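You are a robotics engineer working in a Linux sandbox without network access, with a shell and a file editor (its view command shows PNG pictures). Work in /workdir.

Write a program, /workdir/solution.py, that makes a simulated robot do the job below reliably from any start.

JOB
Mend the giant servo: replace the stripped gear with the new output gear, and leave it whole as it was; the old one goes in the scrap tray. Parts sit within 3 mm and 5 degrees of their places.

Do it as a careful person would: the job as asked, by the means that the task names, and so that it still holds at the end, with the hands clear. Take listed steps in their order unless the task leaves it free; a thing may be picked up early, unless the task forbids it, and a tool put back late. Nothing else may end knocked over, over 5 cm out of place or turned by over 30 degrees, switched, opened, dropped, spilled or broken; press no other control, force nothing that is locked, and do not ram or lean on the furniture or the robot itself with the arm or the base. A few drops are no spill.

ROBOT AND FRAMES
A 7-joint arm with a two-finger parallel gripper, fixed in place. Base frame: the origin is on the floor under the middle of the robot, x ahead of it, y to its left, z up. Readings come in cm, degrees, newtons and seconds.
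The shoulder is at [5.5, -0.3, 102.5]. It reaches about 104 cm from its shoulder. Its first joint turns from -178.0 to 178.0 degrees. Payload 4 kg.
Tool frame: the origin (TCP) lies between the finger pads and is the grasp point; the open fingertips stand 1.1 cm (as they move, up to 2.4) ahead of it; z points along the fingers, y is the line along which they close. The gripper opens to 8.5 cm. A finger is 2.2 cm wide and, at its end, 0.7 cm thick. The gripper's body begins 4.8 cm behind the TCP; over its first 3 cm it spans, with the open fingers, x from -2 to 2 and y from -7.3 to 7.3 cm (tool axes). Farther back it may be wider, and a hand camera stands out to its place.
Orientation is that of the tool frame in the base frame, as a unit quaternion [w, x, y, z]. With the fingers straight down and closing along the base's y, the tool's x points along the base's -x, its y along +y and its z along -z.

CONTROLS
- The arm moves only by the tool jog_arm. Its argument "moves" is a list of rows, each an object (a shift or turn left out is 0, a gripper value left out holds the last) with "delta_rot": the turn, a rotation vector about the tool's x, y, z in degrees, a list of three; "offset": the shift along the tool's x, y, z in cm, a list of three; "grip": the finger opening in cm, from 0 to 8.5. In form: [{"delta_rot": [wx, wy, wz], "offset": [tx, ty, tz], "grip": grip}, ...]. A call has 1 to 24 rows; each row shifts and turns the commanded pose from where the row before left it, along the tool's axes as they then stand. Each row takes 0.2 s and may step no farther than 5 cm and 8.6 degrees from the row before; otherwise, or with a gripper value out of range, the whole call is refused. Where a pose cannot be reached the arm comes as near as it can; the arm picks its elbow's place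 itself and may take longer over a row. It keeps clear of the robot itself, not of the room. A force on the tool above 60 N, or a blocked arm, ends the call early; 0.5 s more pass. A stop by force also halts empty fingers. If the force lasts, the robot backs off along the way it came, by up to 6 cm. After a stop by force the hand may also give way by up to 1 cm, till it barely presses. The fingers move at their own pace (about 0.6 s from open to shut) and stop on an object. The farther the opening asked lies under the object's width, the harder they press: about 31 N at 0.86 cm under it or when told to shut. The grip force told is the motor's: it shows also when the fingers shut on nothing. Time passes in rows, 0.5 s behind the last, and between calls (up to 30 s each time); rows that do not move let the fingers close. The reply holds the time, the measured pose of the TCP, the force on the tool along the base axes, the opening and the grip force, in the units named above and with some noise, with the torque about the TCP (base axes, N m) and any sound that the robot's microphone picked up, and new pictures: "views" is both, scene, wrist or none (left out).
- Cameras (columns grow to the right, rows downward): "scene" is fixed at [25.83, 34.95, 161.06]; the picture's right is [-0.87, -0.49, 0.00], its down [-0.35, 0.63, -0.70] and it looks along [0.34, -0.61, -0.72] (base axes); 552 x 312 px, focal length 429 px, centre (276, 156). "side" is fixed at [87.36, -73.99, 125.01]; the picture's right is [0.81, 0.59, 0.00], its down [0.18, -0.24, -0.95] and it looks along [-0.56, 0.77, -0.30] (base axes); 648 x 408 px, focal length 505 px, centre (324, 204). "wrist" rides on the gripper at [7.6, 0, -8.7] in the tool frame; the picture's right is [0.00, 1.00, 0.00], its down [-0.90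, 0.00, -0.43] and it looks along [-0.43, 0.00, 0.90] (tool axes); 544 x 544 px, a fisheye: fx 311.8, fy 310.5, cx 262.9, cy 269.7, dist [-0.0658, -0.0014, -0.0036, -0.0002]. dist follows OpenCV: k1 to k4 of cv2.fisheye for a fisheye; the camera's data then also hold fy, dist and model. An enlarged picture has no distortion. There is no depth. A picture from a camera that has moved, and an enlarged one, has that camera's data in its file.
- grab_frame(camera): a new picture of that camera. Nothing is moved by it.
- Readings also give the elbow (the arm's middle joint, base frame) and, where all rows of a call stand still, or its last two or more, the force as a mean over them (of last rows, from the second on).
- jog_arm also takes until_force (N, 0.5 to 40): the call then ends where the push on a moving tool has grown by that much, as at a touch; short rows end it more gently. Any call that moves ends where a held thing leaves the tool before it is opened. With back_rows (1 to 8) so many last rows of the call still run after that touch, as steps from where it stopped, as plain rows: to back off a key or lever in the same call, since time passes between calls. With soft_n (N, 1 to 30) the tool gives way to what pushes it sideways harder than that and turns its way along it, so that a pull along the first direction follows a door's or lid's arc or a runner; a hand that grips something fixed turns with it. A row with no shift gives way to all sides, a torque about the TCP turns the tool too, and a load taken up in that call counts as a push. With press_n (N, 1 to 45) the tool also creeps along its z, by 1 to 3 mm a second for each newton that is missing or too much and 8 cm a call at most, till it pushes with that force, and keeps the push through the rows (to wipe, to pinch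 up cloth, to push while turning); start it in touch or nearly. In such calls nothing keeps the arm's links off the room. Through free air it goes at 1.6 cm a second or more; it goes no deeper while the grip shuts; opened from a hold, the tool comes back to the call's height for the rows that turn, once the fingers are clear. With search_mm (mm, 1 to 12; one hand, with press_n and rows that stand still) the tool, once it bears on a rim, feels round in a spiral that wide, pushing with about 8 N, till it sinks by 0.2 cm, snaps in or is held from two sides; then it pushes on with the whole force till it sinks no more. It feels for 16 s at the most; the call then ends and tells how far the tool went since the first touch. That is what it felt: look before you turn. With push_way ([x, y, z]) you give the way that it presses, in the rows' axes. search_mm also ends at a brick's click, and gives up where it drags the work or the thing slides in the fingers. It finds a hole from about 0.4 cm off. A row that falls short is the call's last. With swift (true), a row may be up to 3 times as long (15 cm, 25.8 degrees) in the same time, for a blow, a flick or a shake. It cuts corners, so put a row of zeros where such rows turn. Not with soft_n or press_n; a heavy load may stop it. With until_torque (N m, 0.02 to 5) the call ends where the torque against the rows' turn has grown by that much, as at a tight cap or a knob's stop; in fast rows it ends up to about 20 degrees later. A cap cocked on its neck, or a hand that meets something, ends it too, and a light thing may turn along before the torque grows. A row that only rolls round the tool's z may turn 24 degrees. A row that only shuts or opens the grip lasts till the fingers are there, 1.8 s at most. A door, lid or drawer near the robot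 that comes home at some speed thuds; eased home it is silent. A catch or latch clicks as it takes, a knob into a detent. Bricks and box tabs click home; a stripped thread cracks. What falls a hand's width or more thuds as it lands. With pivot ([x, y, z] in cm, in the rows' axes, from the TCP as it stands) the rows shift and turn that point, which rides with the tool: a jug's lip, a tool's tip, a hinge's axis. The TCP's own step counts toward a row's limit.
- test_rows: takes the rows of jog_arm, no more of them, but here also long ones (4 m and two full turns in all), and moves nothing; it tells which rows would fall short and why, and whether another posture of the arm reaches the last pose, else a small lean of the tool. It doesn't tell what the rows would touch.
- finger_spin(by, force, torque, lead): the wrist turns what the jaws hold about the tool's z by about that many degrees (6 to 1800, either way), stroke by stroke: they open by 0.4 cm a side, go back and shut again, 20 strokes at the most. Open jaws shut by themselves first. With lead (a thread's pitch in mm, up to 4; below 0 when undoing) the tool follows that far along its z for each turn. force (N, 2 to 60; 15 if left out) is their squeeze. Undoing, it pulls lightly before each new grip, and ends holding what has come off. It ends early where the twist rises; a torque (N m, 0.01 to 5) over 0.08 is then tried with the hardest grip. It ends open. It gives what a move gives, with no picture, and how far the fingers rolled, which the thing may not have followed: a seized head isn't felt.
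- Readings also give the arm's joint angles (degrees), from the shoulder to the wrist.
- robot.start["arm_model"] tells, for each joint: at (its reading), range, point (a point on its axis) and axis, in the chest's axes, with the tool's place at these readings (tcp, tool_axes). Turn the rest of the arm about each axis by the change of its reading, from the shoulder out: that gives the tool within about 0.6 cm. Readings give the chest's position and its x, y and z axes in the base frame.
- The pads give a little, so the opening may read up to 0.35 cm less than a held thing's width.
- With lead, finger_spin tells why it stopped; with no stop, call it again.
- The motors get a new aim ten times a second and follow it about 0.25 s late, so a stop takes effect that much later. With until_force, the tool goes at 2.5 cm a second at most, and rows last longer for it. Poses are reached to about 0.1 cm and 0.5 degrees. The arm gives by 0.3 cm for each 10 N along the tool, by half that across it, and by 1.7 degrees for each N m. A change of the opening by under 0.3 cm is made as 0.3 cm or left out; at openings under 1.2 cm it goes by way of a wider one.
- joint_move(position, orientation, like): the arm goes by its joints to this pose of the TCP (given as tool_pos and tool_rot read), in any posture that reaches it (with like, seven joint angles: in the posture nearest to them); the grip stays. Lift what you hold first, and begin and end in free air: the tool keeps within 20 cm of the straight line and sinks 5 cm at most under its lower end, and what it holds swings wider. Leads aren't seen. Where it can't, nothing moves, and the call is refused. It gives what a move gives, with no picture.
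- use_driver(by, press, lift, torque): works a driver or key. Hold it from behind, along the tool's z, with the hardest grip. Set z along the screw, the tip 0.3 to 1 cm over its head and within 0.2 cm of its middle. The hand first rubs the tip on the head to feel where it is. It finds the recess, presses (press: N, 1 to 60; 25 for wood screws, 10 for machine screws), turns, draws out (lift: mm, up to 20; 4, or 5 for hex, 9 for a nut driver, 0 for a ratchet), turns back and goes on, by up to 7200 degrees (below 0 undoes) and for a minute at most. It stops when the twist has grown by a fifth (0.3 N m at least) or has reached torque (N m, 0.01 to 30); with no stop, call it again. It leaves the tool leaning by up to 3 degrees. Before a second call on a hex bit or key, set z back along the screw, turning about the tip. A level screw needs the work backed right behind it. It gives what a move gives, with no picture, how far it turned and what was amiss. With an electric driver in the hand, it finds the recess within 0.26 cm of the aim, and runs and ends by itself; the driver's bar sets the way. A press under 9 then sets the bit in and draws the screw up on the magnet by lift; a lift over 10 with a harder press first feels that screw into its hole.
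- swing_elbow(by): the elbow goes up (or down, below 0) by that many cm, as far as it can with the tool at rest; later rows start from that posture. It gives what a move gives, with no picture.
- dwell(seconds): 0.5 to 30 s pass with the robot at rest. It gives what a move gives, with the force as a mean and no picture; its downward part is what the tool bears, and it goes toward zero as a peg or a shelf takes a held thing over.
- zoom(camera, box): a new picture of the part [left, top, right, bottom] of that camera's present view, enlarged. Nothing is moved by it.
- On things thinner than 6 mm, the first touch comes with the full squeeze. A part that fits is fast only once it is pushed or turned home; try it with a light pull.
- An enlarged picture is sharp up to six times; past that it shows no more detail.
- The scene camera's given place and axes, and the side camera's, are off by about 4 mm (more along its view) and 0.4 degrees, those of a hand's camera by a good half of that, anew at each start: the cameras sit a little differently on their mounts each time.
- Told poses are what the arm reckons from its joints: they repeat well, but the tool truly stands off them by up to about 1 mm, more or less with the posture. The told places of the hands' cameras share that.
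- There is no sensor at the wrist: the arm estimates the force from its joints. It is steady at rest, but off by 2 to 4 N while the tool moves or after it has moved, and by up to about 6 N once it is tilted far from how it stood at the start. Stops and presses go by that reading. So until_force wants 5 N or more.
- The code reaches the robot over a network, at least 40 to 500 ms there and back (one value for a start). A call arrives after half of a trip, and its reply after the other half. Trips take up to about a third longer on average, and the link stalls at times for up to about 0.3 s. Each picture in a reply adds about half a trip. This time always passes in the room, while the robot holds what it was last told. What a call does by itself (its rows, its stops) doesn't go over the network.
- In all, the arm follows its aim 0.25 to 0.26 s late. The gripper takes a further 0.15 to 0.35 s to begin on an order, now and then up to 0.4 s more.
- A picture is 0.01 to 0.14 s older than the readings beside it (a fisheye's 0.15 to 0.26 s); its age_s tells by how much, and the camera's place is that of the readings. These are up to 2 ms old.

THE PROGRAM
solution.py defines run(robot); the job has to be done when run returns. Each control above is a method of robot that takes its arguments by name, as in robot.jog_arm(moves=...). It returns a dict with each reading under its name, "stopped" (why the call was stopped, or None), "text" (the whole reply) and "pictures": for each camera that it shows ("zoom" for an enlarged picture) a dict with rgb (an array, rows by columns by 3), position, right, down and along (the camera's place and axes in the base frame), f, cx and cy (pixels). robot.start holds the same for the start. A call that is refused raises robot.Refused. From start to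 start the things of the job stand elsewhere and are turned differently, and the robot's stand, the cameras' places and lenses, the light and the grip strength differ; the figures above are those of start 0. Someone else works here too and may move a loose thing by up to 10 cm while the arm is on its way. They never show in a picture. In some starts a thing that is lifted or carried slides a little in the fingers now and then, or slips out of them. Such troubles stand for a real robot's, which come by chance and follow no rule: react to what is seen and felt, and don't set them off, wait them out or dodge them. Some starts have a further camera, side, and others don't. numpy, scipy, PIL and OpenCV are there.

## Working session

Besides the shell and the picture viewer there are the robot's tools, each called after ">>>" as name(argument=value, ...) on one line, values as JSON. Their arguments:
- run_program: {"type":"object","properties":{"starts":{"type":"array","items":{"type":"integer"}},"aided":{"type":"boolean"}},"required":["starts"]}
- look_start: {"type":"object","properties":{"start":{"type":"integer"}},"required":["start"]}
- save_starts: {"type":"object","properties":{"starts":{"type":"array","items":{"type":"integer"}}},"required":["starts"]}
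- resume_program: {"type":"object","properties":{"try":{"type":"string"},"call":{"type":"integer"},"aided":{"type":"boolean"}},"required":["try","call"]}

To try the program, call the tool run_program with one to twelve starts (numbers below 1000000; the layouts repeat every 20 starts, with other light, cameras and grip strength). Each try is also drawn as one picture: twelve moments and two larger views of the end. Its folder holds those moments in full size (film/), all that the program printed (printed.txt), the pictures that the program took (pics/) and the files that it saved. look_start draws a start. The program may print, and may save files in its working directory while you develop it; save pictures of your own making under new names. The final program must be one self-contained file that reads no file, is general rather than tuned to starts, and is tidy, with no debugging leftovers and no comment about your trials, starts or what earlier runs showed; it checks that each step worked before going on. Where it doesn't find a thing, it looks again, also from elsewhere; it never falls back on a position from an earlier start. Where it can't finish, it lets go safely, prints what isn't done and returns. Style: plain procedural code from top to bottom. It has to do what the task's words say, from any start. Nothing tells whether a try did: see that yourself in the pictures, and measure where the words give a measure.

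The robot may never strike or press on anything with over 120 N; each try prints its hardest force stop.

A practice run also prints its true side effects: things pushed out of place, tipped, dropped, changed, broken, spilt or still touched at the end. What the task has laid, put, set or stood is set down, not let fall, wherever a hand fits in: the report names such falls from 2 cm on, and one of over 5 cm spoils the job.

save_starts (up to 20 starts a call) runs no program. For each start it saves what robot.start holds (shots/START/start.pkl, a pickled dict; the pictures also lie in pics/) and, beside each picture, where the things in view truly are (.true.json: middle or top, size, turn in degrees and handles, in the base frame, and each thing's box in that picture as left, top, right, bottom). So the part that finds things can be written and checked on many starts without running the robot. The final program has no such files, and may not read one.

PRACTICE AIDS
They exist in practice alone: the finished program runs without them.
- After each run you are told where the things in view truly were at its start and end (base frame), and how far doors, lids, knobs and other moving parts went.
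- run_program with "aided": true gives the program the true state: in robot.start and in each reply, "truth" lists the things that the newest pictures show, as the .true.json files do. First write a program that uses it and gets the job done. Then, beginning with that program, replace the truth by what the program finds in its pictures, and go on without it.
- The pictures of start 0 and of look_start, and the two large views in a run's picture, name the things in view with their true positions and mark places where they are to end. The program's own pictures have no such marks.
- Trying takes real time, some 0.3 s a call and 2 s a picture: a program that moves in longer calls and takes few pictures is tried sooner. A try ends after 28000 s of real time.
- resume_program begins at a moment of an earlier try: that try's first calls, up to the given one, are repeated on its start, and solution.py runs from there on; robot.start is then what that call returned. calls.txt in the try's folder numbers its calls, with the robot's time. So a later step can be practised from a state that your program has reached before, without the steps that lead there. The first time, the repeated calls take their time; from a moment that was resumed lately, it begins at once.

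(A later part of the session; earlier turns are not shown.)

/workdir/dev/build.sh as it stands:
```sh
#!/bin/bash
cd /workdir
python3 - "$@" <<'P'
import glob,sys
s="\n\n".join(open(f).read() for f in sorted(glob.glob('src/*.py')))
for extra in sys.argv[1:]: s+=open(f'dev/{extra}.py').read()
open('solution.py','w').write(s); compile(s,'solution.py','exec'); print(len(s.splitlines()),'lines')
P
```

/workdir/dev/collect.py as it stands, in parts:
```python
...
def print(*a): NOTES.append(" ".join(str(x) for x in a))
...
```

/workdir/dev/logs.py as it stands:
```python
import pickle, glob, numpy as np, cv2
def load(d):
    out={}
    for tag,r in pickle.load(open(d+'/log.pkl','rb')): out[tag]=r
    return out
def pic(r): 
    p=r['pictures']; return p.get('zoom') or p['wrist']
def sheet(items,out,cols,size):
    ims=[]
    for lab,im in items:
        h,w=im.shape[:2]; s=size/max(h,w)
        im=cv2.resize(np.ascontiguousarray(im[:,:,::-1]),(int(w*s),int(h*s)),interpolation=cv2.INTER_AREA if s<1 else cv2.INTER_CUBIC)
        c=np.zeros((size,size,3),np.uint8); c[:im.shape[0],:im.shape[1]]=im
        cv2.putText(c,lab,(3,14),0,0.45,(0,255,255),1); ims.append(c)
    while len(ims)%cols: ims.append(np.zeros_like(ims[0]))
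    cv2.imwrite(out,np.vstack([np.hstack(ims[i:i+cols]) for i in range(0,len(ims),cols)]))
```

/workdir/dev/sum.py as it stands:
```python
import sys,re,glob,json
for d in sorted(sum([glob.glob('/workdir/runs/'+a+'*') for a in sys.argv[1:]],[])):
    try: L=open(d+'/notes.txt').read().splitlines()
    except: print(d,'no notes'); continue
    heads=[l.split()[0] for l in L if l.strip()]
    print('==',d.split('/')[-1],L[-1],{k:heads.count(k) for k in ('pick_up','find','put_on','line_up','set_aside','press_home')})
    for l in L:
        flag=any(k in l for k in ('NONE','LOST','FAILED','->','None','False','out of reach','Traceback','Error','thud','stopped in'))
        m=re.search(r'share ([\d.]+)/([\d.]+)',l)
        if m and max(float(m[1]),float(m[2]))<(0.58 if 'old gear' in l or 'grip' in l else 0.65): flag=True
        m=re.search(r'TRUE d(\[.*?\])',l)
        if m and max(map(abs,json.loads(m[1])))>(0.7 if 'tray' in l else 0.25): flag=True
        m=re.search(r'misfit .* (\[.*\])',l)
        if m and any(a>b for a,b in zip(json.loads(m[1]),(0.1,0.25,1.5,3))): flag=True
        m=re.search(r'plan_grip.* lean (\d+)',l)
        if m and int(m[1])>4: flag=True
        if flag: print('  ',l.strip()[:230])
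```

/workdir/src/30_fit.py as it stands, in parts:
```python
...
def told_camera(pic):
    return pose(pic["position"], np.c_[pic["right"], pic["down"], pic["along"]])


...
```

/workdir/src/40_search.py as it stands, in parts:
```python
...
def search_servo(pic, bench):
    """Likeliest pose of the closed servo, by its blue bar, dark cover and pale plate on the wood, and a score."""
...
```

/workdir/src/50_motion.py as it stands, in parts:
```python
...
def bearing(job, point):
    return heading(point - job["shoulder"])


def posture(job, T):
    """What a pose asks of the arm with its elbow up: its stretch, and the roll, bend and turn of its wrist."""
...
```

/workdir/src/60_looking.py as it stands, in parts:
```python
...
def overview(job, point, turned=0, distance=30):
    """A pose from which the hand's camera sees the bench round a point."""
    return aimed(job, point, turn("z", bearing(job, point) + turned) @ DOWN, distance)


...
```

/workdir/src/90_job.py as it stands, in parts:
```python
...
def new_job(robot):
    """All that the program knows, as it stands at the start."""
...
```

```bash
cd /workdir && python3 dev/sum.py 012_start21 012_start22 012_start25 012_start26 012_start28 012_start29 012_start30 012_start31 | cut -c1-190; head -20 runs/012_start23/calls.txt
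```

```text
== 012_start21 cpu 38 t 325.5 pics 49 calls 166 {'pick_up': 6, 'find': 2, 'put_on': 3, 'line_up': 3, 'set_aside': 2, 'press_home': 2}
== 012_start22 cpu 43 t 295.5 pics 49 calls 165 {'pick_up': 6, 'find': 2, 'put_on': 3, 'line_up': 3, 'set_aside': 2, 'press_home': 2}
   #124 t233.8 [54.21, 2.66, 96.43] F [-1.3, -0.6, 2.1] gap 1.32  stopped in row 5: the held thing left the tool; the commanded pose is now the measured one
== 012_start25 cpu 32 t 273.4 pics 49 calls 167 {'pick_up': 6, 'find': 2, 'put_on': 3, 'line_up': 3, 'set_aside': 2, 'press_home': 2}
== 012_start26 cpu 39 t 374.1 pics 53 calls 183 {'pick_up': 7, 'find': 3, 'put_on': 3, 'line_up': 3, 'set_aside': 2, 'press_home': 2}
   -> pick_up False
   examine new gear p20 share 0.03/-0.37 fill 0.00 NONE [61.76, 4.75, 87.19] h50.5 t92.5 TRUE d[-2.36, 3.01, 0.46] dyaw129 tilt0
== 012_start28 cpu 100 t 475.4 pics 84 calls 235 {'pick_up': 9, 'find': 6, 'put_on': 4, 'line_up': 3, 'set_aside': 2, 'press_home': 2}
   #45 t105.1 [64.06, 18.62, 92.85] F [-1.5, -0.6, -0.5] gap 2.29  stopped in row 13: the held thing left the tool; the commanded pose is now the measured one
   TRAVEL FAILED [0.56, 0.34] joints [175.3, -54.4, 127.9, 59.0, 40.2, 82.6, -98.7] post [64.0, 0.0, 75.0, -78.0]
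   LOST {'cover'} at S[-21.2, 5.1, 9.9] t106.7
   -> set_aside False
   #47 t109.7 [62.71, 18.1, 108.62] F [-0.8, -1.1, -0.9] gap 0.0   ['out of reach, approached as far as the arm can: row 11 (row 11: joint 1 at its end (1 is at the shoulder); short by 0.8 c
   #49 t113.0 [62.77, 17.9, 109.57] F [-0.4, 0.2, -0.9] gap 8.53   ['out of reach, approached as far as the arm can: row 3 (row 3: joint 1 at its end (1 is at the shoulder); short by 0.5 cm 
   TRAVEL FAILED [4.37, 19.54] joints [175.3, -53.0, 98.5, 41.6, 60.0, 109.1, -41.4] post [71.0, 0.0, 105.0, -0.0]
   examine cover p14 share 0.04/0.73 fill 0.91 NONE [64.55, 18.81, 85.79] h-70.4 t5.5 TRUE d[-0.13, -0.1, -0.19] dyaw1 tilt0
   examine cover p15 share 0.13/0.64 fill 0.82 NONE [62.95, 9.63, 89.33] h72.0 t100.0 TRUE d[-1.85, -7.87, 1.56] dyaw143 tilt0
   examine cover p16 share 0.11/0.19 fill 0.47 NONE [76.95, 19.17, 89.71] h3.3 t91.2 TRUE d[11.13, 1.31, 2.18] dyaw74 tilt0
   examine cover p17 share 0.12/-0.11 fill 0.46 NONE [77.1, 33.1, 85.95] h0.8 t1.1 TRUE d[12.27, 14.08, -0.02] dyaw72 tilt0
   examine old gear p20 share 0.54/0.56 fill 0.88 [58.98, -4.14, 92.27] h-86.7 t0.7 TRUE d[-0.03, -0.03, -0.03] dyaw3 tilt0
   #66 t148.2 [61.23, -14.67, 94.02] F [-0.3, -1.1, -0.5] gap 0.0  stopped in row 7: the held thing left the tool; the commanded pose is now the measured one
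   LOST {'old gear'} at S[12.2, 2.3, 8.1] t148.2
   TRAVEL FAILED [1.48, 0.47] joints [134.6, -56.4, 109.5, 68.7, 52.0, 87.1, 62.1] post [62.0, 0.0, 73.0, 94.0]
   examine old gear p22 share 0.00/-0.60 fill 0.00 NONE [62.13, -17.65, 92.14] h156.7 t113.4 TRUE d[5.35, -7.12, 5.16] dyaw73 tilt0
   examine old gear p24 share 0.14/0.53 fill 0.89 NONE [57.41, -10.69, 86.03] h-2.9 t2.1 TRUE d[0.03, 0.01, 0.03] dyaw-87 tilt0
   examine old gear p25 share 0.08/0.43 fill 1.00 NONE [54.91, -29.2, 87.39] h-79.2 t110.0 TRUE d[-2.49, -17.84, 0.45] dyaw-163 tilt0
   examine old gear p26 share 0.11/0.33 fill 0.97 NONE [79.48, -14.61, 87.1] h37.9 t102.7 TRUE d[21.41, -4.05, 0.25] dyaw-46 tilt0
   examine old gear p27 share 0.10/0.43 fill 0.94 NONE [79.5, -17.27, 87.33] h-27.2 t104.1 TRUE d[21.43, -6.46, 0.46] dyaw-111 tilt0
   examine old gear p29 share 0.54/0.54 fill 0.90 [57.39, -10.83, 85.78] h-82.6 t1.6 TRUE d[-0.01, -0.11, -0.22] dyaw-167 tilt0
   examine old gear p30 share 0.57/0.57 fill 0.90 [57.41, -10.71, 85.97] h-82.8 t0.5 TRUE d[0.01, -0.0, -0.03] dyaw-167 tilt0
   #86 t199.8 [57.43, -10.7, 91.63] F [-0.1, 0.3, -1.4] gap 0.0  stopped in row 7: the held thing left the tool; the commanded pose is now the measured one
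   LOST {'old gear'} at S[8.2, -1.5, 5.7] t199.8
   -> pick_up False
   examine old gear p32 share 0.07/-0.00 fill 0.68 NONE [57.27, -9.9, 88.37] h109.3 t22.2 TRUE d[-0.18, 0.86, 2.31] dyaw43 tilt0
   examine old gear p34 share 0.18/0.57 fill 0.91 NONE [57.3, -10.58, 86.0] h9.9 t0.6 TRUE d[-0.09, -0.07, 0.0] dyaw-56 tilt0
   examine old gear p35 share 0.08/0.08 fill 0.90 NONE [55.7, -25.84, 86.01] h2.7 t0.4 TRUE d[-1.7, -15.33, 0.01] dyaw-63 tilt0
   examine old gear p36 share 0.13/0.36 fill 0.99 NONE [78.82, -14.71, 87.48] h23.5 t71.8 TRUE d[22.08, -4.12, 1.0] dyaw-43 tilt0
   examine old gear p37 share 0.10/0.29 fill 0.97 NONE [79.61, -18.05, 86.97] h-7.4 t110.4 TRUE d[21.55, -7.55, 0.02] dyaw-73 tilt0
   examine old gear p39 share 0.51/0.52 fill 0.89 [57.33, -10.67, 85.87] h-80.1 t3.0 TRUE d[-0.06, -0.13, -0.13] dyaw-146 tilt0
   examine old gear p40 share 0.49/0.50 fill 0.90 [57.31, -10.57, 85.99] h-80.1 t0.8 TRUE d[-0.09, -0.07, -0.01] dyaw-146 tilt0
   #129 t292.2 [65.72, 5.63, 94.05] F [-1.6, -1.1, -0.3] gap 0.0  stopped in row 7: the held thing left the tool; the commanded pose is now the measured one
   LOST {'new gear'} at S[-8.1, 6.7, 8.1] t292.2
   TRAVEL FAILED [13.1, 58.54] joints [165.2, -50.6, 136.0, 59.4, 32.7, 81.8, -54.0] post [61.0, 1.0, 78.0, -85.0]
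   -> put_on False
   examine new gear p48 share 0.70/0.70 fill 0.93 NONE [66.76, 7.75, 86.0] h7.5 t0.5 TRUE d[-0.03, -0.05, 0.0] dyaw-26 tilt0
   examine new gear p49 share 0.08/0.48 fill 0.69 NONE [85.58, 21.6, 86.93] h-36.2 t111.0 TRUE d[18.13, 13.79, -0.02] dyaw-70 tilt0
   examine new gear p50 share 0.11/0.36 fill 0.53 NONE [90.07, 16.99, 85.66] h87.6 t105.7 TRUE d[23.27, 8.52, -1.23] dyaw54 tilt0
   examine new gear p51 share 0.06/0.11 fill 1.00 NONE [64.22, -16.01, 87.86] h148.3 t158.0 TRUE d[-2.32, -23.83, 0.51] dyaw114 tilt0
   #163 t357.6 [64.54, 17.51, 100.4] F [-1.7, -0.6, -0.5] gap 2.52   ['out of reach, approached as far as the arm can: row 8 (row 8: joint 1 at its end (1 is at the shoulder); short by 1.7 c
== 012_start29 cpu 58 t 299.1 pics 49 calls 166 {'pick_up': 6, 'find': 2, 'put_on': 3, 'line_up': 3, 'set_aside': 2, 'press_home': 2}
   examine old gear p14 share 0.56/0.56 fill 0.83 [64.0, -14.11, 92.33] h-86.5 t0.3 TRUE d[0.0, -0.01, 0.03] dyaw4 tilt0
== 012_start30 cpu 37 t 275.8 pics 49 calls 166 {'pick_up': 6, 'find': 2, 'put_on': 3, 'line_up': 3, 'set_aside': 2, 'press_home': 2}
== 012_start31 cpu 124 t 538.4 pics 85 calls 298 {'pick_up': 13, 'find': 5, 'put_on': 5, 'line_up': 4, 'set_aside': 3, 'press_home': 2}
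   examine new gear p9 share 0.48/0.76 fill 0.97 [66.88, 23.68, 85.7] h3.2 t1.7 TRUE d[0.18, 0.06, -0.3] dyaw133 tilt0
   #45 t95.9 [59.76, 25.35, 92.77] F [-1.5, -0.5, -1.7] gap 3.4   ['out of reach, approached as far as the arm can: row 12 (row 12: joint 1 at its end (1 is at the shoulder); short by 1.9 cm
   #46 t96.7 [59.78, 25.31, 92.79] F [-1.5, -0.5, -1.7] gap 3.4   ['out of reach, approached as far as the arm can: row 1 (row 1: joint 1 at its end (1 is at the shoulder); short by 0.4 cm a
   TRAVEL FAILED [4.18, 0.28] joints [175.4, -68.6, 90.6, 64.1, 70.3, 98.6, 28.6] post [65.0, 0.0, 76.0, 61.0]
   #47 t97.5 [59.88, 25.23, 93.63] F [-0.4, 1.8, -0.4] gap 3.4   ['out of reach, approached as far as the arm can: row 1 (row 1: joint 1 at its end (1 is at the shoulder); short by 0.6 cm an
   #48 t100.3 [59.35, 9.08, 100.48] F [-0.7, 1.0, -1.1] gap 0.0  stopped in row 11: the held thing left the tool; the commanded pose is now the measured one
   LOST {'cover'} at S[-6.6, 0.2, 14.6] t100.3
   TRAVEL FAILED [8.59, 25.26] joints [155.0, -56.4, 93.6, 69.3, 57.0, 98.3, -17.8] post [63.0, 0.0, 87.0, 0.0]
   -> set_aside False
   examine cover p14 share 0.21/0.13 fill 0.46 NONE [60.61, 3.54, 91.47] h-90.0 t2.5 TRUE d[6.34, -7.54, 3.6] dyaw-131 tilt90
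   examine cover p15 share 0.08/0.42 fill 0.71 NONE [55.39, 10.25, 89.12] h-6.7 t93.8 TRUE d[-0.15, -0.13, -0.38] dyaw-48 tilt90
   examine cover p16 share 0.04/0.73 fill 0.85 NONE [63.92, 14.16, 89.41] h100.3 t89.2 TRUE d[8.2, 3.07, 0.03] dyaw59 tilt90
   examine cover p17 share 0.01/0.17 fill 1.00 NONE [38.56, 9.8, 89.33] h-0.2 t92.3 TRUE d[-14.32, -0.55, -0.13] dyaw-41 tilt90
   examine cover p18 share 0.15/0.43 fill 0.77 NONE [79.33, -9.09, 86.2] h90.8 t2.3 TRUE d[25.15, -20.25, -1.68] dyaw50 tilt90
   examine cover p20 share 0.25/0.50 fill 0.57 NONE [58.66, 5.45, 93.26] h-89.0 t99.7 TRUE d[5.96, -5.66, 3.61] dyaw-130 tilt90
   #79 t157.8 [66.1, 18.77, 100.5] F [-1.1, -0.4, -0.2] gap 2.52   ['out of reach, approached as far as the arm can: row 10 (row 10: joint 1 at its end (1 is at the shoulder); short by 0.9 c
   #81 t160.3 [66.17, 19.12, 99.79] F [-1.1, -0.4, -0.5] gap 3.33   ['out of reach, approached as far as the arm can: row 3 (row 3: joint 1 at its end (1 is at the shoulder); short by 0.6 cm
   TRAVEL FAILED [7.8, 4.11] joints [175.4, -63.1, 96.8, 43.4, 65.0, 103.5, -56.6] post [69.0, 2.0, 84.0, -32.0]
   #82 t161.5 [66.32, 18.88, 100.37] F [-1.4, 0.1, -1.4] gap 3.33   ['out of reach, approached as far as the arm can: row 2 (row 2: joint 1 at its end (1 is at the shoulder); short by 1.1 cm
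   #83 t162.7 [66.41, 19.25, 99.57] F [-0.8, 0.6, -0.8] gap 3.33   ['out of reach, approached as far as the arm can: row 3 (row 3: joint 1 at its end (1 is at the shoulder); short by 0.6 cm 
   TRAVEL FAILED [7.53, 30.85] joints [175.4, -63.5, 96.3, 43.4, 65.3, 103.1, -53.4] post [69.0, 2.0, 84.0, -2.0]
   #84 t163.7 [66.42, 19.21, 100.04] F [-0.6, 1.0, -0.5] gap 3.33   ['out of reach, approached as far as the arm can: row 1 (row 1: joint 1 at its end (1 is at the shoulder); short by 0.4 cm
   #85 t164.6 [66.48, 19.41, 99.46] F [-1.0, 0.3, -0.4] gap 3.33   ['out of reach, approached as far as the arm can: row 2 (row 2: joint 1 at its end (1 is at the shoulder); short by 0.5 cm 
   TRAVEL FAILED [7.34, 56.71] joints [175.5, -65.6, 90.2, 43.2, 70.9, 105.4, -50.3] post [69.0, 2.0, 84.0, 28.0]
   #86 t165.6 [66.5, 19.28, 100.05] F [-0.7, 0.1, -0.9] gap 3.33   ['out of reach, approached as far as the arm can: row 1 (row 1: joint 1 at its end (1 is at the shoulder); short by 0.5 cm 
   #87 t166.8 [66.6, 19.55, 99.17] F [-0.2, -0.9, 1.2] gap 3.33   ['out of reach, approached as far as the arm can: row 3 (row 3: joint 1 at its end (1 is at the shoulder); short by 0.7 cm a
   TRAVEL FAILED [7.02, 28.61] joints [175.4, -63.2, 98.0, 43.9, 64.0, 101.6, -53.9] post [69.0, 2.0, 84.0, -62.0]
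   -> pick_up False
   #88 t167.8 [66.71, 19.39, 99.89] F [-0.9, 0.2, 0.7] gap 3.33   ['out of reach, approached as far as the arm can: row 1 (row 1: joint 1 at its end (1 is at the shoulder); short by 0.6 cm a
   #89 t168.8 [66.74, 19.49, 99.47] F [-1.4, 0.0, -1.1] gap 3.33   ['out of reach, approached as far as the arm can: row 2 (row 2: joint 1 at its end (1 is at the shoulder); short by 0.6 cm 
   TRAVEL FAILED [7.3, 86.37] joints [175.4, -63.3, 97.5, 42.9, 64.1, 102.0, -48.3] post [69.0, 2.0, 84.0, 58.0]
   #90 t169.9 [66.8, 19.4, 99.91] F [-1.3, 0.0, -1.0] gap 3.33   ['out of reach, approached as far as the arm can: row 1 (row 1: joint 1 at its end (1 is at the shoulder); short by 0.5 cm an
   #91 t171.1 [66.85, 19.74, 99.12] F [-1.5, -1.6, -1.6] gap 3.33   ['out of reach, approached as far as the arm can: row 3 (row 3: joint 1 at its end (1 is at the shoulder); short by 0.6 cm
   TRAVEL FAILED [6.87, 54.92] joints [175.3, -63.5, 97.3, 44.0, 64.6, 101.1, -57.8] post [69.0, 2.0, 84.0, -92.0]
   #92 t172.4 [66.93, 19.57, 99.83] F [-0.6, 0.0, -1.2] gap 3.33   ['out of reach, approached as far as the arm can: row 1 (row 1: joint 1 at its end (1 is at the shoulder); short by 0.7 cm 
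   #93 t173.4 [66.91, 19.57, 99.46] F [-1.7, 0.7, -1.0] gap 3.33   ['out of reach, approached as far as the arm can: row 2 (row 2: joint 1 at its end (1 is at the shoulder); short by 0.5 cm 
   TRAVEL FAILED [7.25, 119.23] joints [175.5, -63.6, 96.7, 42.9, 65.0, 102.1, -51.2] post [69.0, 2.0, 84.0, 88.0]
   #94 t174.5 [66.92, 19.47, 99.96] F [-0.9, 0.0, -1.0] gap 3.33   ['out of reach, approached as far as the arm can: row 1 (row 1: joint 1 at its end (1 is at the shoulder); short by 0.5 cm 
   #95 t175.7 [67.07, 19.79, 99.15] F [0.5, -1.6, 0.5] gap 3.33   ['out of reach, approached as far as the arm can: row 3 (row 3: joint 1 at its end (1 is at the shoulder); short by 0.6 cm a
   TRAVEL FAILED [6.87, 78.99] joints [175.4, -63.3, 97.9, 44.0, 64.4, 100.7, -63.5] post [69.0, 2.0, 84.0, -122.0]
   -> pick_up False
   #96 t177.0 [67.09, 19.61, 99.83] F [-0.8, -1.1, -0.6] gap 3.33   ['out of reach, approached as far as the arm can: row 1 (row 1: joint 1 at its end (1 is at the shoulder); short by 0.7 cm
   #98 t179.2 [67.26, 19.59, 99.46] F [-1.4, 0.0, 0.2] gap 3.33   ['out of reach, approached as far as the arm can: row 2 (row 2: joint 1 at its end (1 is at the shoulder); short by 0.3 cm a
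   TRAVEL FAILED [7.2, 145.08] joints [175.7, -63.5, 97.4, 42.4, 64.8, 101.6, -46.6] post [69.0, 2.0, 84.0, 118.0]
   #100 t181.2 [67.18, 19.44, 99.9] F [-0.5, -1.3, -0.6] gap 3.33   ['out of reach, approached as far as the arm can: row 1 (row 1: joint 1 at its end (1 is at the shoulder); short by 0.5 cm
   #101 t182.6 [67.17, 19.79, 99.03] F [-0.2, -0.4, 0.1] gap 3.33   ['out of reach, approached as far as the arm can: row 4 (row 4: joint 1 at its end (1 is at the shoulder); short by 0.4 cm
   TRAVEL FAILED [6.77, 106.66] joints [175.1, -63.4, 97.2, 44.9, 65.5, 100.3, -66.5] post [69.0, 2.0, 84.0, -152.0]
   #102 t183.9 [67.24, 19.59, 99.56] F [-0.6, -0.2, -1.0] gap 3.33   ['out of reach, approached as far as the arm can: row 1 (row 1: joint 1 at its end (1 is at the shoulder); short by 0.9 c
   #104 t187.5 [67.62, 19.39, 98.76] F [-0.3, 1.1, -0.9] gap 3.33   ['out of reach, approached as far as the arm can: row 4 (row 4: joint 1 at its end (1 is at the shoulder); short by 0.5 cm
   TRAVEL FAILED [6.81, 134.12] joints [175.6, -63.9, 98.0, 43.0, 65.4, 100.8, -5.7] post [69.0, 2.0, 84.0, 148.0]
   #106 t190.2 [67.66, 19.24, 99.25] F [-1.7, 0.1, -1.3] gap 3.33   ['out of reach, approached as far as the arm can: row 1 (row 1: joint 1 at its end (1 is at the shoulder); short by 1.2 cm
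   #107 t191.1 [67.58, 19.48, 98.73] F [0.8, -0.4, -0.5] gap 3.33   ['out of reach, approached as far as the arm can: row 2 (row 2: joint 1 at its end (1 is at the shoulder); short by 0.4 cm
   TRAVEL FAILED [6.73, 14.18] joints [175.4, -64.6, 95.5, 43.4, 67.4, 101.5, -8.3] post [69.0, 2.0, 84.0, -2.0]
   -> pick_up False
   #108 t193.2 [67.65, 19.35, 99.27] F [0.4, 0.0, -1.7] gap 3.33   ['out of reach, approached as far as the arm can: row 1 (row 1: joint 1 at its end (1 is at the shoulder); short by 1.2 cm 
   #109 t194.4 [67.61, 19.73, 98.56] F [0.1, -0.1, 0.1] gap 3.33   ['out of reach, approached as far as the arm can: row 3 (row 3: joint 1 at its end (1 is at the shoulder); short by 0.6 cm 
   TRAVEL FAILED [6.45, 14.89] joints [175.3, -64.2, 97.3, 43.4, 65.3, 100.4, -6.7] post [69.0, 2.0, 84.0, 28.0]
   #110 t196.5 [67.59, 19.7, 98.96] F [-0.3, 0.3, -1.1] gap 3.33   ['out of reach, approached as far as the arm can: row 1 (row 1: joint 1 at its end (1 is at the shoulder); short by 1.4 cm 
   #111 t197.5 [67.54, 19.8, 98.57] F [-0.6, 0.2, -0.7] gap 3.33   ['out of reach, approached as far as the arm can: row 2 (row 2: joint 1 at its end (1 is at the shoulder); short by 0.5 cm 
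   TRAVEL FAILED [6.41, 41.11] joints [175.2, -63.8, 97.7, 44.1, 65.0, 99.8, -11.4] post [69.0, 2.0, 84.0, -32.0]
   #112 t199.6 [67.6, 19.72, 99.02] F [-0.6, -1.5, -0.5] gap 3.33   ['out of reach, approached as far as the arm can: row 1 (row 1: joint 1 at its end (1 is at the shoulder); short by 1.4 cm
   #113 t200.7 [67.56, 19.9, 98.52] F [-0.3, -0.5, 0.3] gap 3.33   ['out of reach, approached as far as the arm can: row 2 (row 2: joint 1 at its end (1 is at the shoulder); short by 0.5 cm 
   TRAVEL FAILED [6.31, 44.87] joints [175.3, -64.6, 95.8, 43.9, 66.7, 100.6, -7.6] post [69.0, 2.0, 84.0, 58.0]
   #114 t202.7 [67.61, 19.81, 99.02] F [-0.3, -1.1, -1.7] gap 3.33   ['out of reach, approached as far as the arm can: row 1 (row 1: joint 1 at its end (1 is at the shoulder); short by 1.4 c
   #115 t203.7 [67.57, 19.96, 98.55] F [-1.1, -0.6, -0.3] gap 3.33   ['out of reach, approached as far as the arm can: row 2 (row 2: joint 1 at its end (1 is at the shoulder); short by 0.5 c
   TRAVEL FAILED [6.31, 68.94] joints [175.3, -64.3, 96.5, 44.3, 66.3, 100.2, -14.1] post [69.0, 2.0, 84.0, -62.0]
   -> pick_up False
   #116 t205.9 [67.61, 19.86, 99.0] F [-1.4, 0.2, 0.0] gap 3.33   ['out of reach, approached as far as the arm can: row 1 (row 1: joint 1 at its end (1 is at the shoulder); short by 1.4 cm a
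   #117 t206.9 [67.58, 19.97, 98.64] F [-1.2, -1.0, -1.6] gap 3.33   ['out of reach, approached as far as the arm can: row 2 (row 2: joint 1 at its end (1 is at the shoulder); short by 0.5 c
   TRAVEL FAILED [6.38, 75.31] joints [175.5, -64.5, 95.9, 43.6, 66.6, 100.7, -7.8] post [69.0, 2.0, 84.0, 88.0]
   #118 t209.2 [67.55, 19.95, 99.01] F [-0.7, -1.1, -1.2] gap 3.33   ['out of reach, approached as far as the arm can: row 1 (row 1: joint 1 at its end (1 is at the shoulder); short by 1.3 c
   #119 t210.1 [67.61, 20.05, 98.48] F [-1.2, -0.2, -0.5] gap 3.33   ['out of reach, approached as far as the arm can: row 2 (row 2: joint 1 at its end (1 is at the shoulder); short by 0.4 c
   TRAVEL FAILED [6.2, 94.36] joints [175.4, -64.1, 97.1, 44.5, 66.0, 99.8, -18.8] post [69.0, 2.0, 84.0, -92.0]
   #120 t212.6 [67.65, 19.96, 99.01] F [-1.5, -0.4, -0.4] gap 3.33   ['out of reach, approached as far as the arm can: row 1 (row 1: joint 1 at its end (1 is at the shoulder); short by 1.5 c
   #121 t213.6 [67.71, 19.97, 98.62] F [-0.9, 0.4, 0.4] gap 3.33   ['out of reach, approached as far as the arm can: row 2 (row 2: joint 1 at its end (1 is at the shoulder); short by 0.4 cm 
   TRAVEL FAILED [6.37, 106.85] joints [175.5, -63.8, 98.0, 43.5, 64.8, 99.8, -9.0] post [69.0, 2.0, 84.0, 118.0]
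   #122 t216.1 [67.68, 19.91, 99.18] F [-2.4, -2.6, 0.0] gap 3.33   ['out of reach, approached as far as the arm can: row 1 (row 1: joint 1 at its end (1 is at the shoulder); short by 1.2 cm
   #123 t217.4 [67.62, 20.14, 98.34] F [-0.4, 1.1, 0.0] gap 3.33   ['out of reach, approached as far as the arm can: row 4 (row 4: joint 1 at its end (1 is at the shoulder); short by 0.4 cm 
   TRAVEL FAILED [6.04, 114.27] joints [175.1, -64.0, 97.1, 45.7, 66.3, 99.1, -29.5] post [69.0, 2.0, 84.0, -122.0]
   -> pick_up False
   plan_grip new gear w1.35 o3.4 tilt 2 lean 22 post [56.0, 10.0, 37.0, -28.0]
   #124 t219.6 [67.66, 19.91, 98.85] F [-0.2, 0.6, -0.6] gap 3.33   ['out of reach, approached as far as the arm can: row 1 (row 1: joint 1 at its end (1 is at the shoulder); short by 1.6 cm
   examine new gear p34 share 0.77/0.77 fill 0.91 [59.09, 0.88, 92.74] h89.9 t172.4 TRUE d[0.09, -0.11, -0.95] dyaw133 tilt0
   misfit new gear [0.17, -2.28, 0.0, 172.43]
   plan_grip new gear w2.55 o4.5 tilt 172 lean 60 post [64.0, 46.0, 102.0, -49.0]
   examine new gear p35 share 0.31/-0.02 fill 0.09 NONE [58.27, 3.92, 92.29] h25.3 t172.7 TRUE d[-0.77, 2.94, -1.41] dyaw68 tilt0
   plan_grip cover w3.4 o5.4 tilt 90 lean 36 post [64.0, 21.0, 97.0, 35.0]
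   #182 t336.3 [56.59, 10.19, 100.33] F [-2.5, -1.0, -1.4] gap 2.52   ['out of reach, approached as far as the arm can: row 9 (row 9: joint 1, 6 at its end (1 is at the shoulder); short by 1
   #184 t338.8 [56.38, 10.25, 99.85] F [-3.6, 0.5, -1.0] gap 5.44   ['out of reach, approached as far as the arm can: row 2 (row 2: joint 1, 6 at its end (1 is at the shoulder); short by 0.5
   TRAVEL FAILED [6.72, 12.67] joints [175.4, -57.5, 107.3, 60.3, 64.3, 117.0, 22.8] post [67.0, 21.0, 106.0, 37.0]
   plan_grip cover w3.4 o5.4 tilt 90 lean 36 post [64.0, 21.0, 97.0, -145.0]
   #186 t348.7 [55.73, 13.2, 100.43] F [-3.3, 0.2, -0.9] gap 5.44   ['out of reach, approached as far as the arm can: row 8 (row 8: joint 1, 6 at its end (1 is at the shoulder); short by 0.2
   #187 t349.9 [55.6, 12.89, 99.66] F [-2.5, 0.6, -0.2] gap 5.44   ['out of reach, approached as far as the arm can: row 3 (row 3: joint 1, 6 at its end (1 is at the shoulder); short by 0.3 
   TRAVEL FAILED [5.5, 28.78] joints [175.2, -59.0, 97.8, 69.4, 71.5, 116.9, -149.2] post [67.0, 21.0, 106.0, -143.0]
   plan_grip cover w3.4 o5.4 tilt 90 lean 6 post [55.0, 5.0, 65.0, 46.0]
   plan_grip cover w3.4 o5.4 tilt 90 lean 6 post [55.0, 5.0, 65.0, 46.0]
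   -> put_on False
   #198 t380.9 [63.61, 20.76, 95.03] F [-0.7, -2.1, -1.0] gap 3.4  stopped in row 13: the arm was blocked (upper arm on something outside); the commanded pose is now the measured one ['the u
   TRAVEL FAILED [2.8, 5.49] joints [137.5, -86.5, 77.1, 94.6, 65.4, 51.6, 27.6] post [51.0, 75.0, 61.0, 131.0]
   #202 t392.1 [62.31, 18.0, 95.39] F [-2.5, -0.1, -3.1] gap 3.4   ['out of reach, approached as far as the arm can: row 13 (row 13: joint 1 at its end (1 is at the shoulder); short by 0.4 c
   #203 t392.9 [62.35, 17.95, 95.33] F [-2.0, -1.9, -1.5] gap 3.4   ['out of reach, approached as far as the arm can: row 1 (row 1: joint 1 at its end (1 is at the shoulder); short by 0.5 cm
   TRAVEL FAILED [6.5, 19.77] joints [175.4, -65.2, 94.3, 95.2, 103.1, 106.0, -117.8] post [58.0, 64.0, 73.0, -126.0]
   #207 t402.5 [62.09, 17.23, 95.41] F [-1.2, -0.9, -0.6] gap 0.0  stopped in row 13: the held thing left the tool; the commanded pose is now the measured one ['out of reach, approached as f
   LOST {'cover'} at S[-14.8, 2.9, 9.5] t402.5
   TRAVEL FAILED [7.22, 23.14] joints [174.7, -51.5, 110.3, 97.2, 90.4, 85.8, -116.5] post [58.0, 64.0, 73.0, -126.0]
   -> set_aside False
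   #208 t406.1 [61.07, 16.91, 113.46] F [-1.9, -0.3, -0.3] gap 0.0   ['out of reach, approached as far as the arm can: row 15 (row 15: joint 1 at its end (1 is at the shoulder); short by 0.5
   #210 t408.5 [61.07, 16.81, 113.57] F [-1.6, -0.7, -1.4] gap 8.53   ['out of reach, approached as far as the arm can: row 1 (row 1: joint 1 at its end (1 is at the shoulder); short by 0.4 
   examine cover p52 share 0.06/0.65 fill 0.90 NONE [61.15, 14.64, 86.95] h-38.9 t0.9 TRUE d[0.13, -0.05, -0.02] dyaw0 tilt0
   examine cover p53 share 0.18/0.36 fill 0.70 NONE [57.81, 5.58, 88.04] h-87.7 t95.3 TRUE d[-1.67, -9.08, -0.6] dyaw-49 tilt0
   examine cover p54 share 0.06/0.16 fill 0.53 NONE [77.75, 23.97, 89.36] h15.8 t91.5 TRUE d[15.33, 9.82, 0.82] dyaw55 tilt0
   examine cover p55 share 0.08/0.08 fill 0.79 NONE [42.76, 23.11, 85.88] h0.2 t0.7 TRUE d[-18.24, 8.43, -1.1] dyaw39 tilt0
   examine cover p57 share 0.05/0.60 fill 0.95 NONE [60.16, 13.43, 88.29] h140.9 t92.2 TRUE d[0.12, -0.09, -0.26] dyaw180 tilt0
   examine cover p58 share 0.15/-0.28 fill 0.34 NONE [76.93, 25.22, 85.92] h0.0 t1.5 TRUE d[15.94, 10.48, -1.06] dyaw39 tilt0
   examine cover p59 share 0.11/0.19 fill 0.90 NONE [57.32, 6.66, 89.06] h114.3 t92.9 TRUE d[-2.15, -8.07, 0.48] dyaw153 tilt0
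   examine cover p60 share 0.18/0.02 fill 0.50 NONE [76.54, 38.61, 88.99] h-6.6 t171.8 TRUE d[15.7, 23.76, -1.02] dyaw32 tilt0
1 8.7 s jog_arm
2 9.8 s jog_arm
3 10.0 s grab_frame
4 11.4 s zoom
5 17.3 s jog_arm
6 17.3 s zoom
7 25.4 s jog_arm
8 25.4 s zoom
9 31.8 s jog_arm
10 31.9 s zoom
11 35.5 s jog_arm
12 37.1 s jog_arm
13 39.1 s jog_arm
14 41.9 s jog_arm
15 43.1 s jog_arm
16 44.9 s jog_arm
17 44.9 s zoom
18 47.1 s jog_arm
19 47.1 s grab_frame
20 48.6 s zoom
```

```bash
cd /workdir && python3 dev/lg.py runs/012_start24 3 420 15r 16r 17r 18r 31 59
```

```text
(no output)
```

View /workdir/dev/s.png

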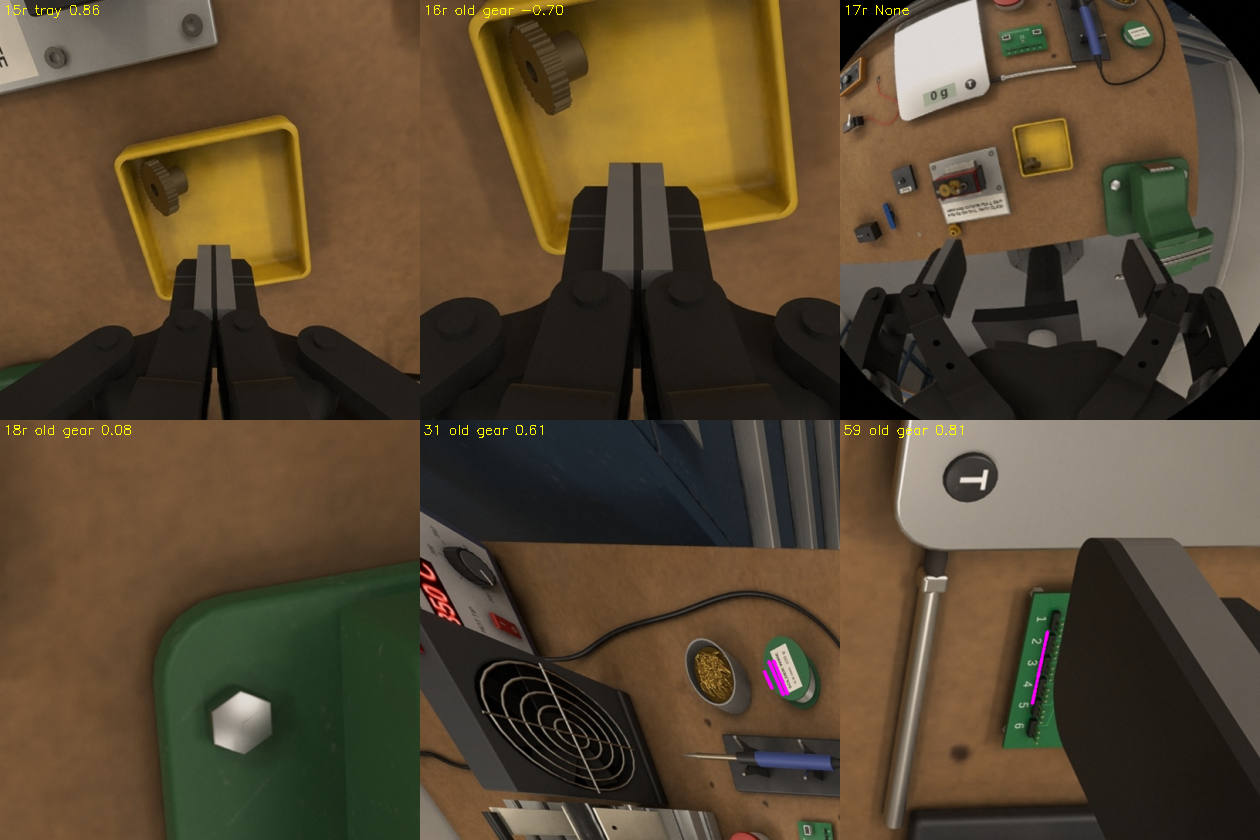

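```bash
cd /workdir && ls shots | tr '\n' ' '; echo; cat dev/core.py; python3 - <<'P'
import pickle,glob,numpy as np
for d in sorted(glob.glob('shots/*'),key=lambda d:int(d.split('/')[1])):
    s=pickle.load(open(d+'/start.pkl','rb'))
    print(d,s['joint angles'],s['tool_pos'],list(s['pictures']))
a=s['arm_model']; print({k:np.round(v,1).tolist() for k,v in a.items() if k in('range','point','axis','at')})
P
```

```text
0 1 10 11 12 13 14 15 16 17 18 19 2 3 4 5 6 7 8 9 
import glob, sys
HEAD='''from itertools import product
import cv2
import numpy as np
from numpy.linalg import inv, norm
from scipy.optimize import least_squares
from scipy.spatial.transform import Rotation
'''
exec(HEAD)
for _f in sorted(glob.glob('/workdir/src/[1-9]*.py')): exec(compile(open(_f).read(),_f,'exec'))
from logs import load, pic as getpic, sheet
def overlay(pic, shape, M, col=(255,0,255), im=None):
    im = pic['rgb'].copy() if im is None else im
    seen, uv, n, sc = edges_in_view(pic, shape, M)
    for p in uv: cv2.circle(im, (int(round(p[0]*8)), int(round(p[1]*8))), 9, col, -1, cv2.LINE_AA, 3)
    return im
def truth(r, name):
    for a in r['truth']:
        if a['name']==name and 'centre' in a: return a
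import pickle, json, time
def shot_truth(s,cam='scene'):
    return dict(truth=json.load(open(glob.glob(f'/workdir/shots/{s}/**/*{cam}*.true.json',recursive=True)[0]))['things'])
RUNS=sorted(glob.glob('/workdir/runs/007_*')+glob.glob('/workdir/runs/008_*'))
CAL=pickle.load(open('/workdir/dev/cal.pkl','rb')) if glob.glob('/workdir/dev/cal.pkl') else {}
CAL={('/workdir/'+k if not k.startswith('/') else k):v for k,v in CAL.items()}
NOMCAM=pose([7.6,0,-8.7],np.array([[0,1,0],[-.902,0,-.431],[-.431,0,.902]]).T)
def prep(d,L,k,gap=8.5):
    p=dict(getpic(L[k])); C=CAL[d][0]; told=told_camera(p); p['camera']=told@C; p['tool']=told@inv(NOMCAM)
    p['blockers']=placed(hand_solids(gap),inv(NOMCAM@C)); return p
def draw_solids(p,solids,im=None,col=(0,255,0)):
    im=p['rgb'].copy() if im is None else im
    for f,c in solids:
        pts=np.vstack([c[i]+(c[j]-c[i])*t for i in range(len(c)) for j in range(i) for t in (0,.25,.5,.75,1)]); pts=pts[pts[:,2]>0.5]
        if len(pts): cv2.polylines(im,[cv2.convexHull(np.clip(project(p,pts),-3000,3000).astype(np.int32))],True,col,1,cv2.LINE_AA)
    return im

HEIGHT={'output gear':1.4,'stripped gear':1.4,'gear cover':3.05,'output arm':1.3}
SH={'output gear':GEAR,'stripped gear':GEAR,'gear cover':COVER,'output arm':ARM}
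def true_pose(a):
    return pose(np.array(a['centre'])-[0,0,HEIGHT[a['name']]/2],turn('z',a['yaw']+(90 if a['name']=='output arm' else 0)))
def wood_of(d,L): return wood_colour(prep(d,L,'overview.full'),CAL[d][1])
def sh_err(X,a):
    return np.round(apply(X,[0,0,HEIGHT[a['name']]/2])-a['centre'],2), round(between(X[:3,2],np.array([0,0,1.]))), a['tilt'], round(wrap(heading(X[:,0])-a['yaw']))
shots/0 [-57.9, 3.7, 0.3, 90.0, 0.0, 86.2, -121.9] [24.11, -28.9, 111.47] ['scene', 'wrist', 'side']
shots/1 [-114.2, -25.3, -73.2, 84.9, -24.7, 101.6, -142.7] [37.63, -0.9, 115.43] ['scene', 'wrist', 'side']
shots/2 [13.9, 1.3, -11.8, 88.1, 0.3, 90.6, 154.3] [34.97, 13.88, 113.98] ['scene', 'wrist', 'side']
shots/3 [112.8, -23.7, 72.2, 84.3, 23.1, 102.3, 143.0] [37.37, 4.24, 117.2] ['scene', 'wrist', 'side']
shots/4 [-1.6, 13.1, 31.0, 80.5, -6.6, 88.3, -147.9] [42.74, -17.11, 111.42] ['scene', 'wrist', 'side']
shots/5 [112.5, -32.3, 66.8, 89.2, 30.3, 102.9, 138.0] [37.59, 0.92, 114.71] ['scene', 'wrist', 'side']
shots/6 [-36.2, 22.4, -65.3, 79.0, 20.4, 91.1, 153.1] [45.8, 4.87, 111.49] ['scene', 'wrist', 'side']
shots/7 [-54.6, 6.0, 22.2, 73.8, -2.3, 100.6, -103.8] [16.24, -33.94, 119.13] ['scene', 'wrist', 'side']
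shots/8 [130.9, -23.3, 91.0, 78.4, 23.8, 100.2, 144.6] [42.3, 7.03, 116.23] ['scene', 'wrist', 'side']
shots/9 [118.6, -22.6, 73.5, 78.2, 22.6, 107.2, 140.6] [37.09, 6.27, 120.15] ['scene', 'wrist', 'side']
shots/10 [-18.2, 13.2, 21.4, 71.6, -4.8, 96.1, -141.5] [40.05, -22.61, 115.69] ['scene', 'wrist', 'side']
shots/11 [4.4, 14.1, -25.3, 79.1, 6.0, 88.1, 150.7] [43.06, 16.1, 111.43] ['scene', 'wrist', 'side']
shots/12 [-27.8, 14.1, 23.7, 78.4, -5.6, 88.7, -129.1] [35.26, -29.42, 111.46] ['scene', 'wrist', 'side']
shots/13 [116.6, -22.1, 73.5, 83.4, 21.7, 102.2, 140.5] [37.01, 6.77, 117.64] ['scene', 'wrist', 'side']
shots/14 [1.5, 15.5, -34.9, 78.6, 8.8, 88.5, 144.3] [42.11, 18.48, 111.48] ['scene', 'wrist', 'side']
shots/15 [-25.3, 13.9, 24.1, 78.6, -5.6, 88.6, -130.9] [36.28, -28.26, 111.52] ['scene', 'wrist', 'side']
shots/16 [20.6, 1.7, -11.5, 88.6, 0.4, 89.7, 148.0] [33.49, 17.15, 113.44] ['scene', 'wrist', 'side']
shots/17 [-21.7, 2.8, 22.1, 73.3, -1.1, 104.0, -136.3] [30.58, -21.97, 121.18] ['scene', 'wrist', 'side']
shots/18 [32.1, 13.5, -7.0, 78.5, 1.6, 88.1, 140.9] [38.56, 25.0, 111.41] ['scene', 'wrist', 'side']
shots/19 [42.3, 3.4, -0.6, 72.9, 0.0, 103.7, 137.2] [30.12, 22.53, 120.97] ['scene', 'wrist', 'side']
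{'at': [42.3, 3.4, -0.6, 72.9, 0.0, 103.7, 137.2], 'range': [[-175.0, 175.0], [-126.0, 126.0], [-175.0, 175.0], [2.0, 145.0], [-175.0, 175.0], [-117.0, 117.0], [-175.0, 175.0]], 'point': [[6.0, 0.0, -12.8], [6.4, -0.4, 0.0], [7.7, -0.0, 21.0], [8.2, 1.3, 42.0], [22.6, 15.5, 46.9], [30.1, 22.5, 49.4], [30.1, 22.5, 32.7]], 'axis': [[0.0, 0.0, 1.0], [-0.7, 0.7, 0.0], [-0.0, -0.0, -1.0], [-0.7, 0.7, 0.0], [-0.7, -0.7, -0.2], [-0.7, 0.7, 0.0], [0.0, 0.0, 1.0]]}
```

```bash
cd /workdir && cat > dev/t_joint.py <<'P'


def run(robot):
    job = new_job(robot)
    pic = robot.start["pictures"]["scene"]
    X, score = search_servo(dict(pic, camera=told_camera(pic)), 86)
    T = overview(job, X[:3, 3] if score > 0.04 else np.array([56, 0, 86.]))
    x, y, z, w = Rotation.from_matrix(T[:3, :3]).as_quat()
    print("start", robot.start["joint angles"], np.round(posture(job, T)), round(bearing(job, T[:3, 3])))
    try:
        r = robot.joint_move(position=T[:3, 3].tolist(), orientation=[w, x, y, z], like=[bearing(job, T[:3, 3]), 30, 0, 50, 0, 100, 0])
        print(r["t"], r["joint angles"], r["tool_pos"], np.round(T[:3, 3], 1), r["stopped"], r["text"][:0])
        r = robot.swing_elbow(by=20)
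        print(r["t"], r["joint angles"], r["stopped"], r["text"].splitlines()[-1][:200])
    except robot.Refused as e:
        print("refused", e)
P
dev/build.sh t_joint
```

```text
1397 lines
```

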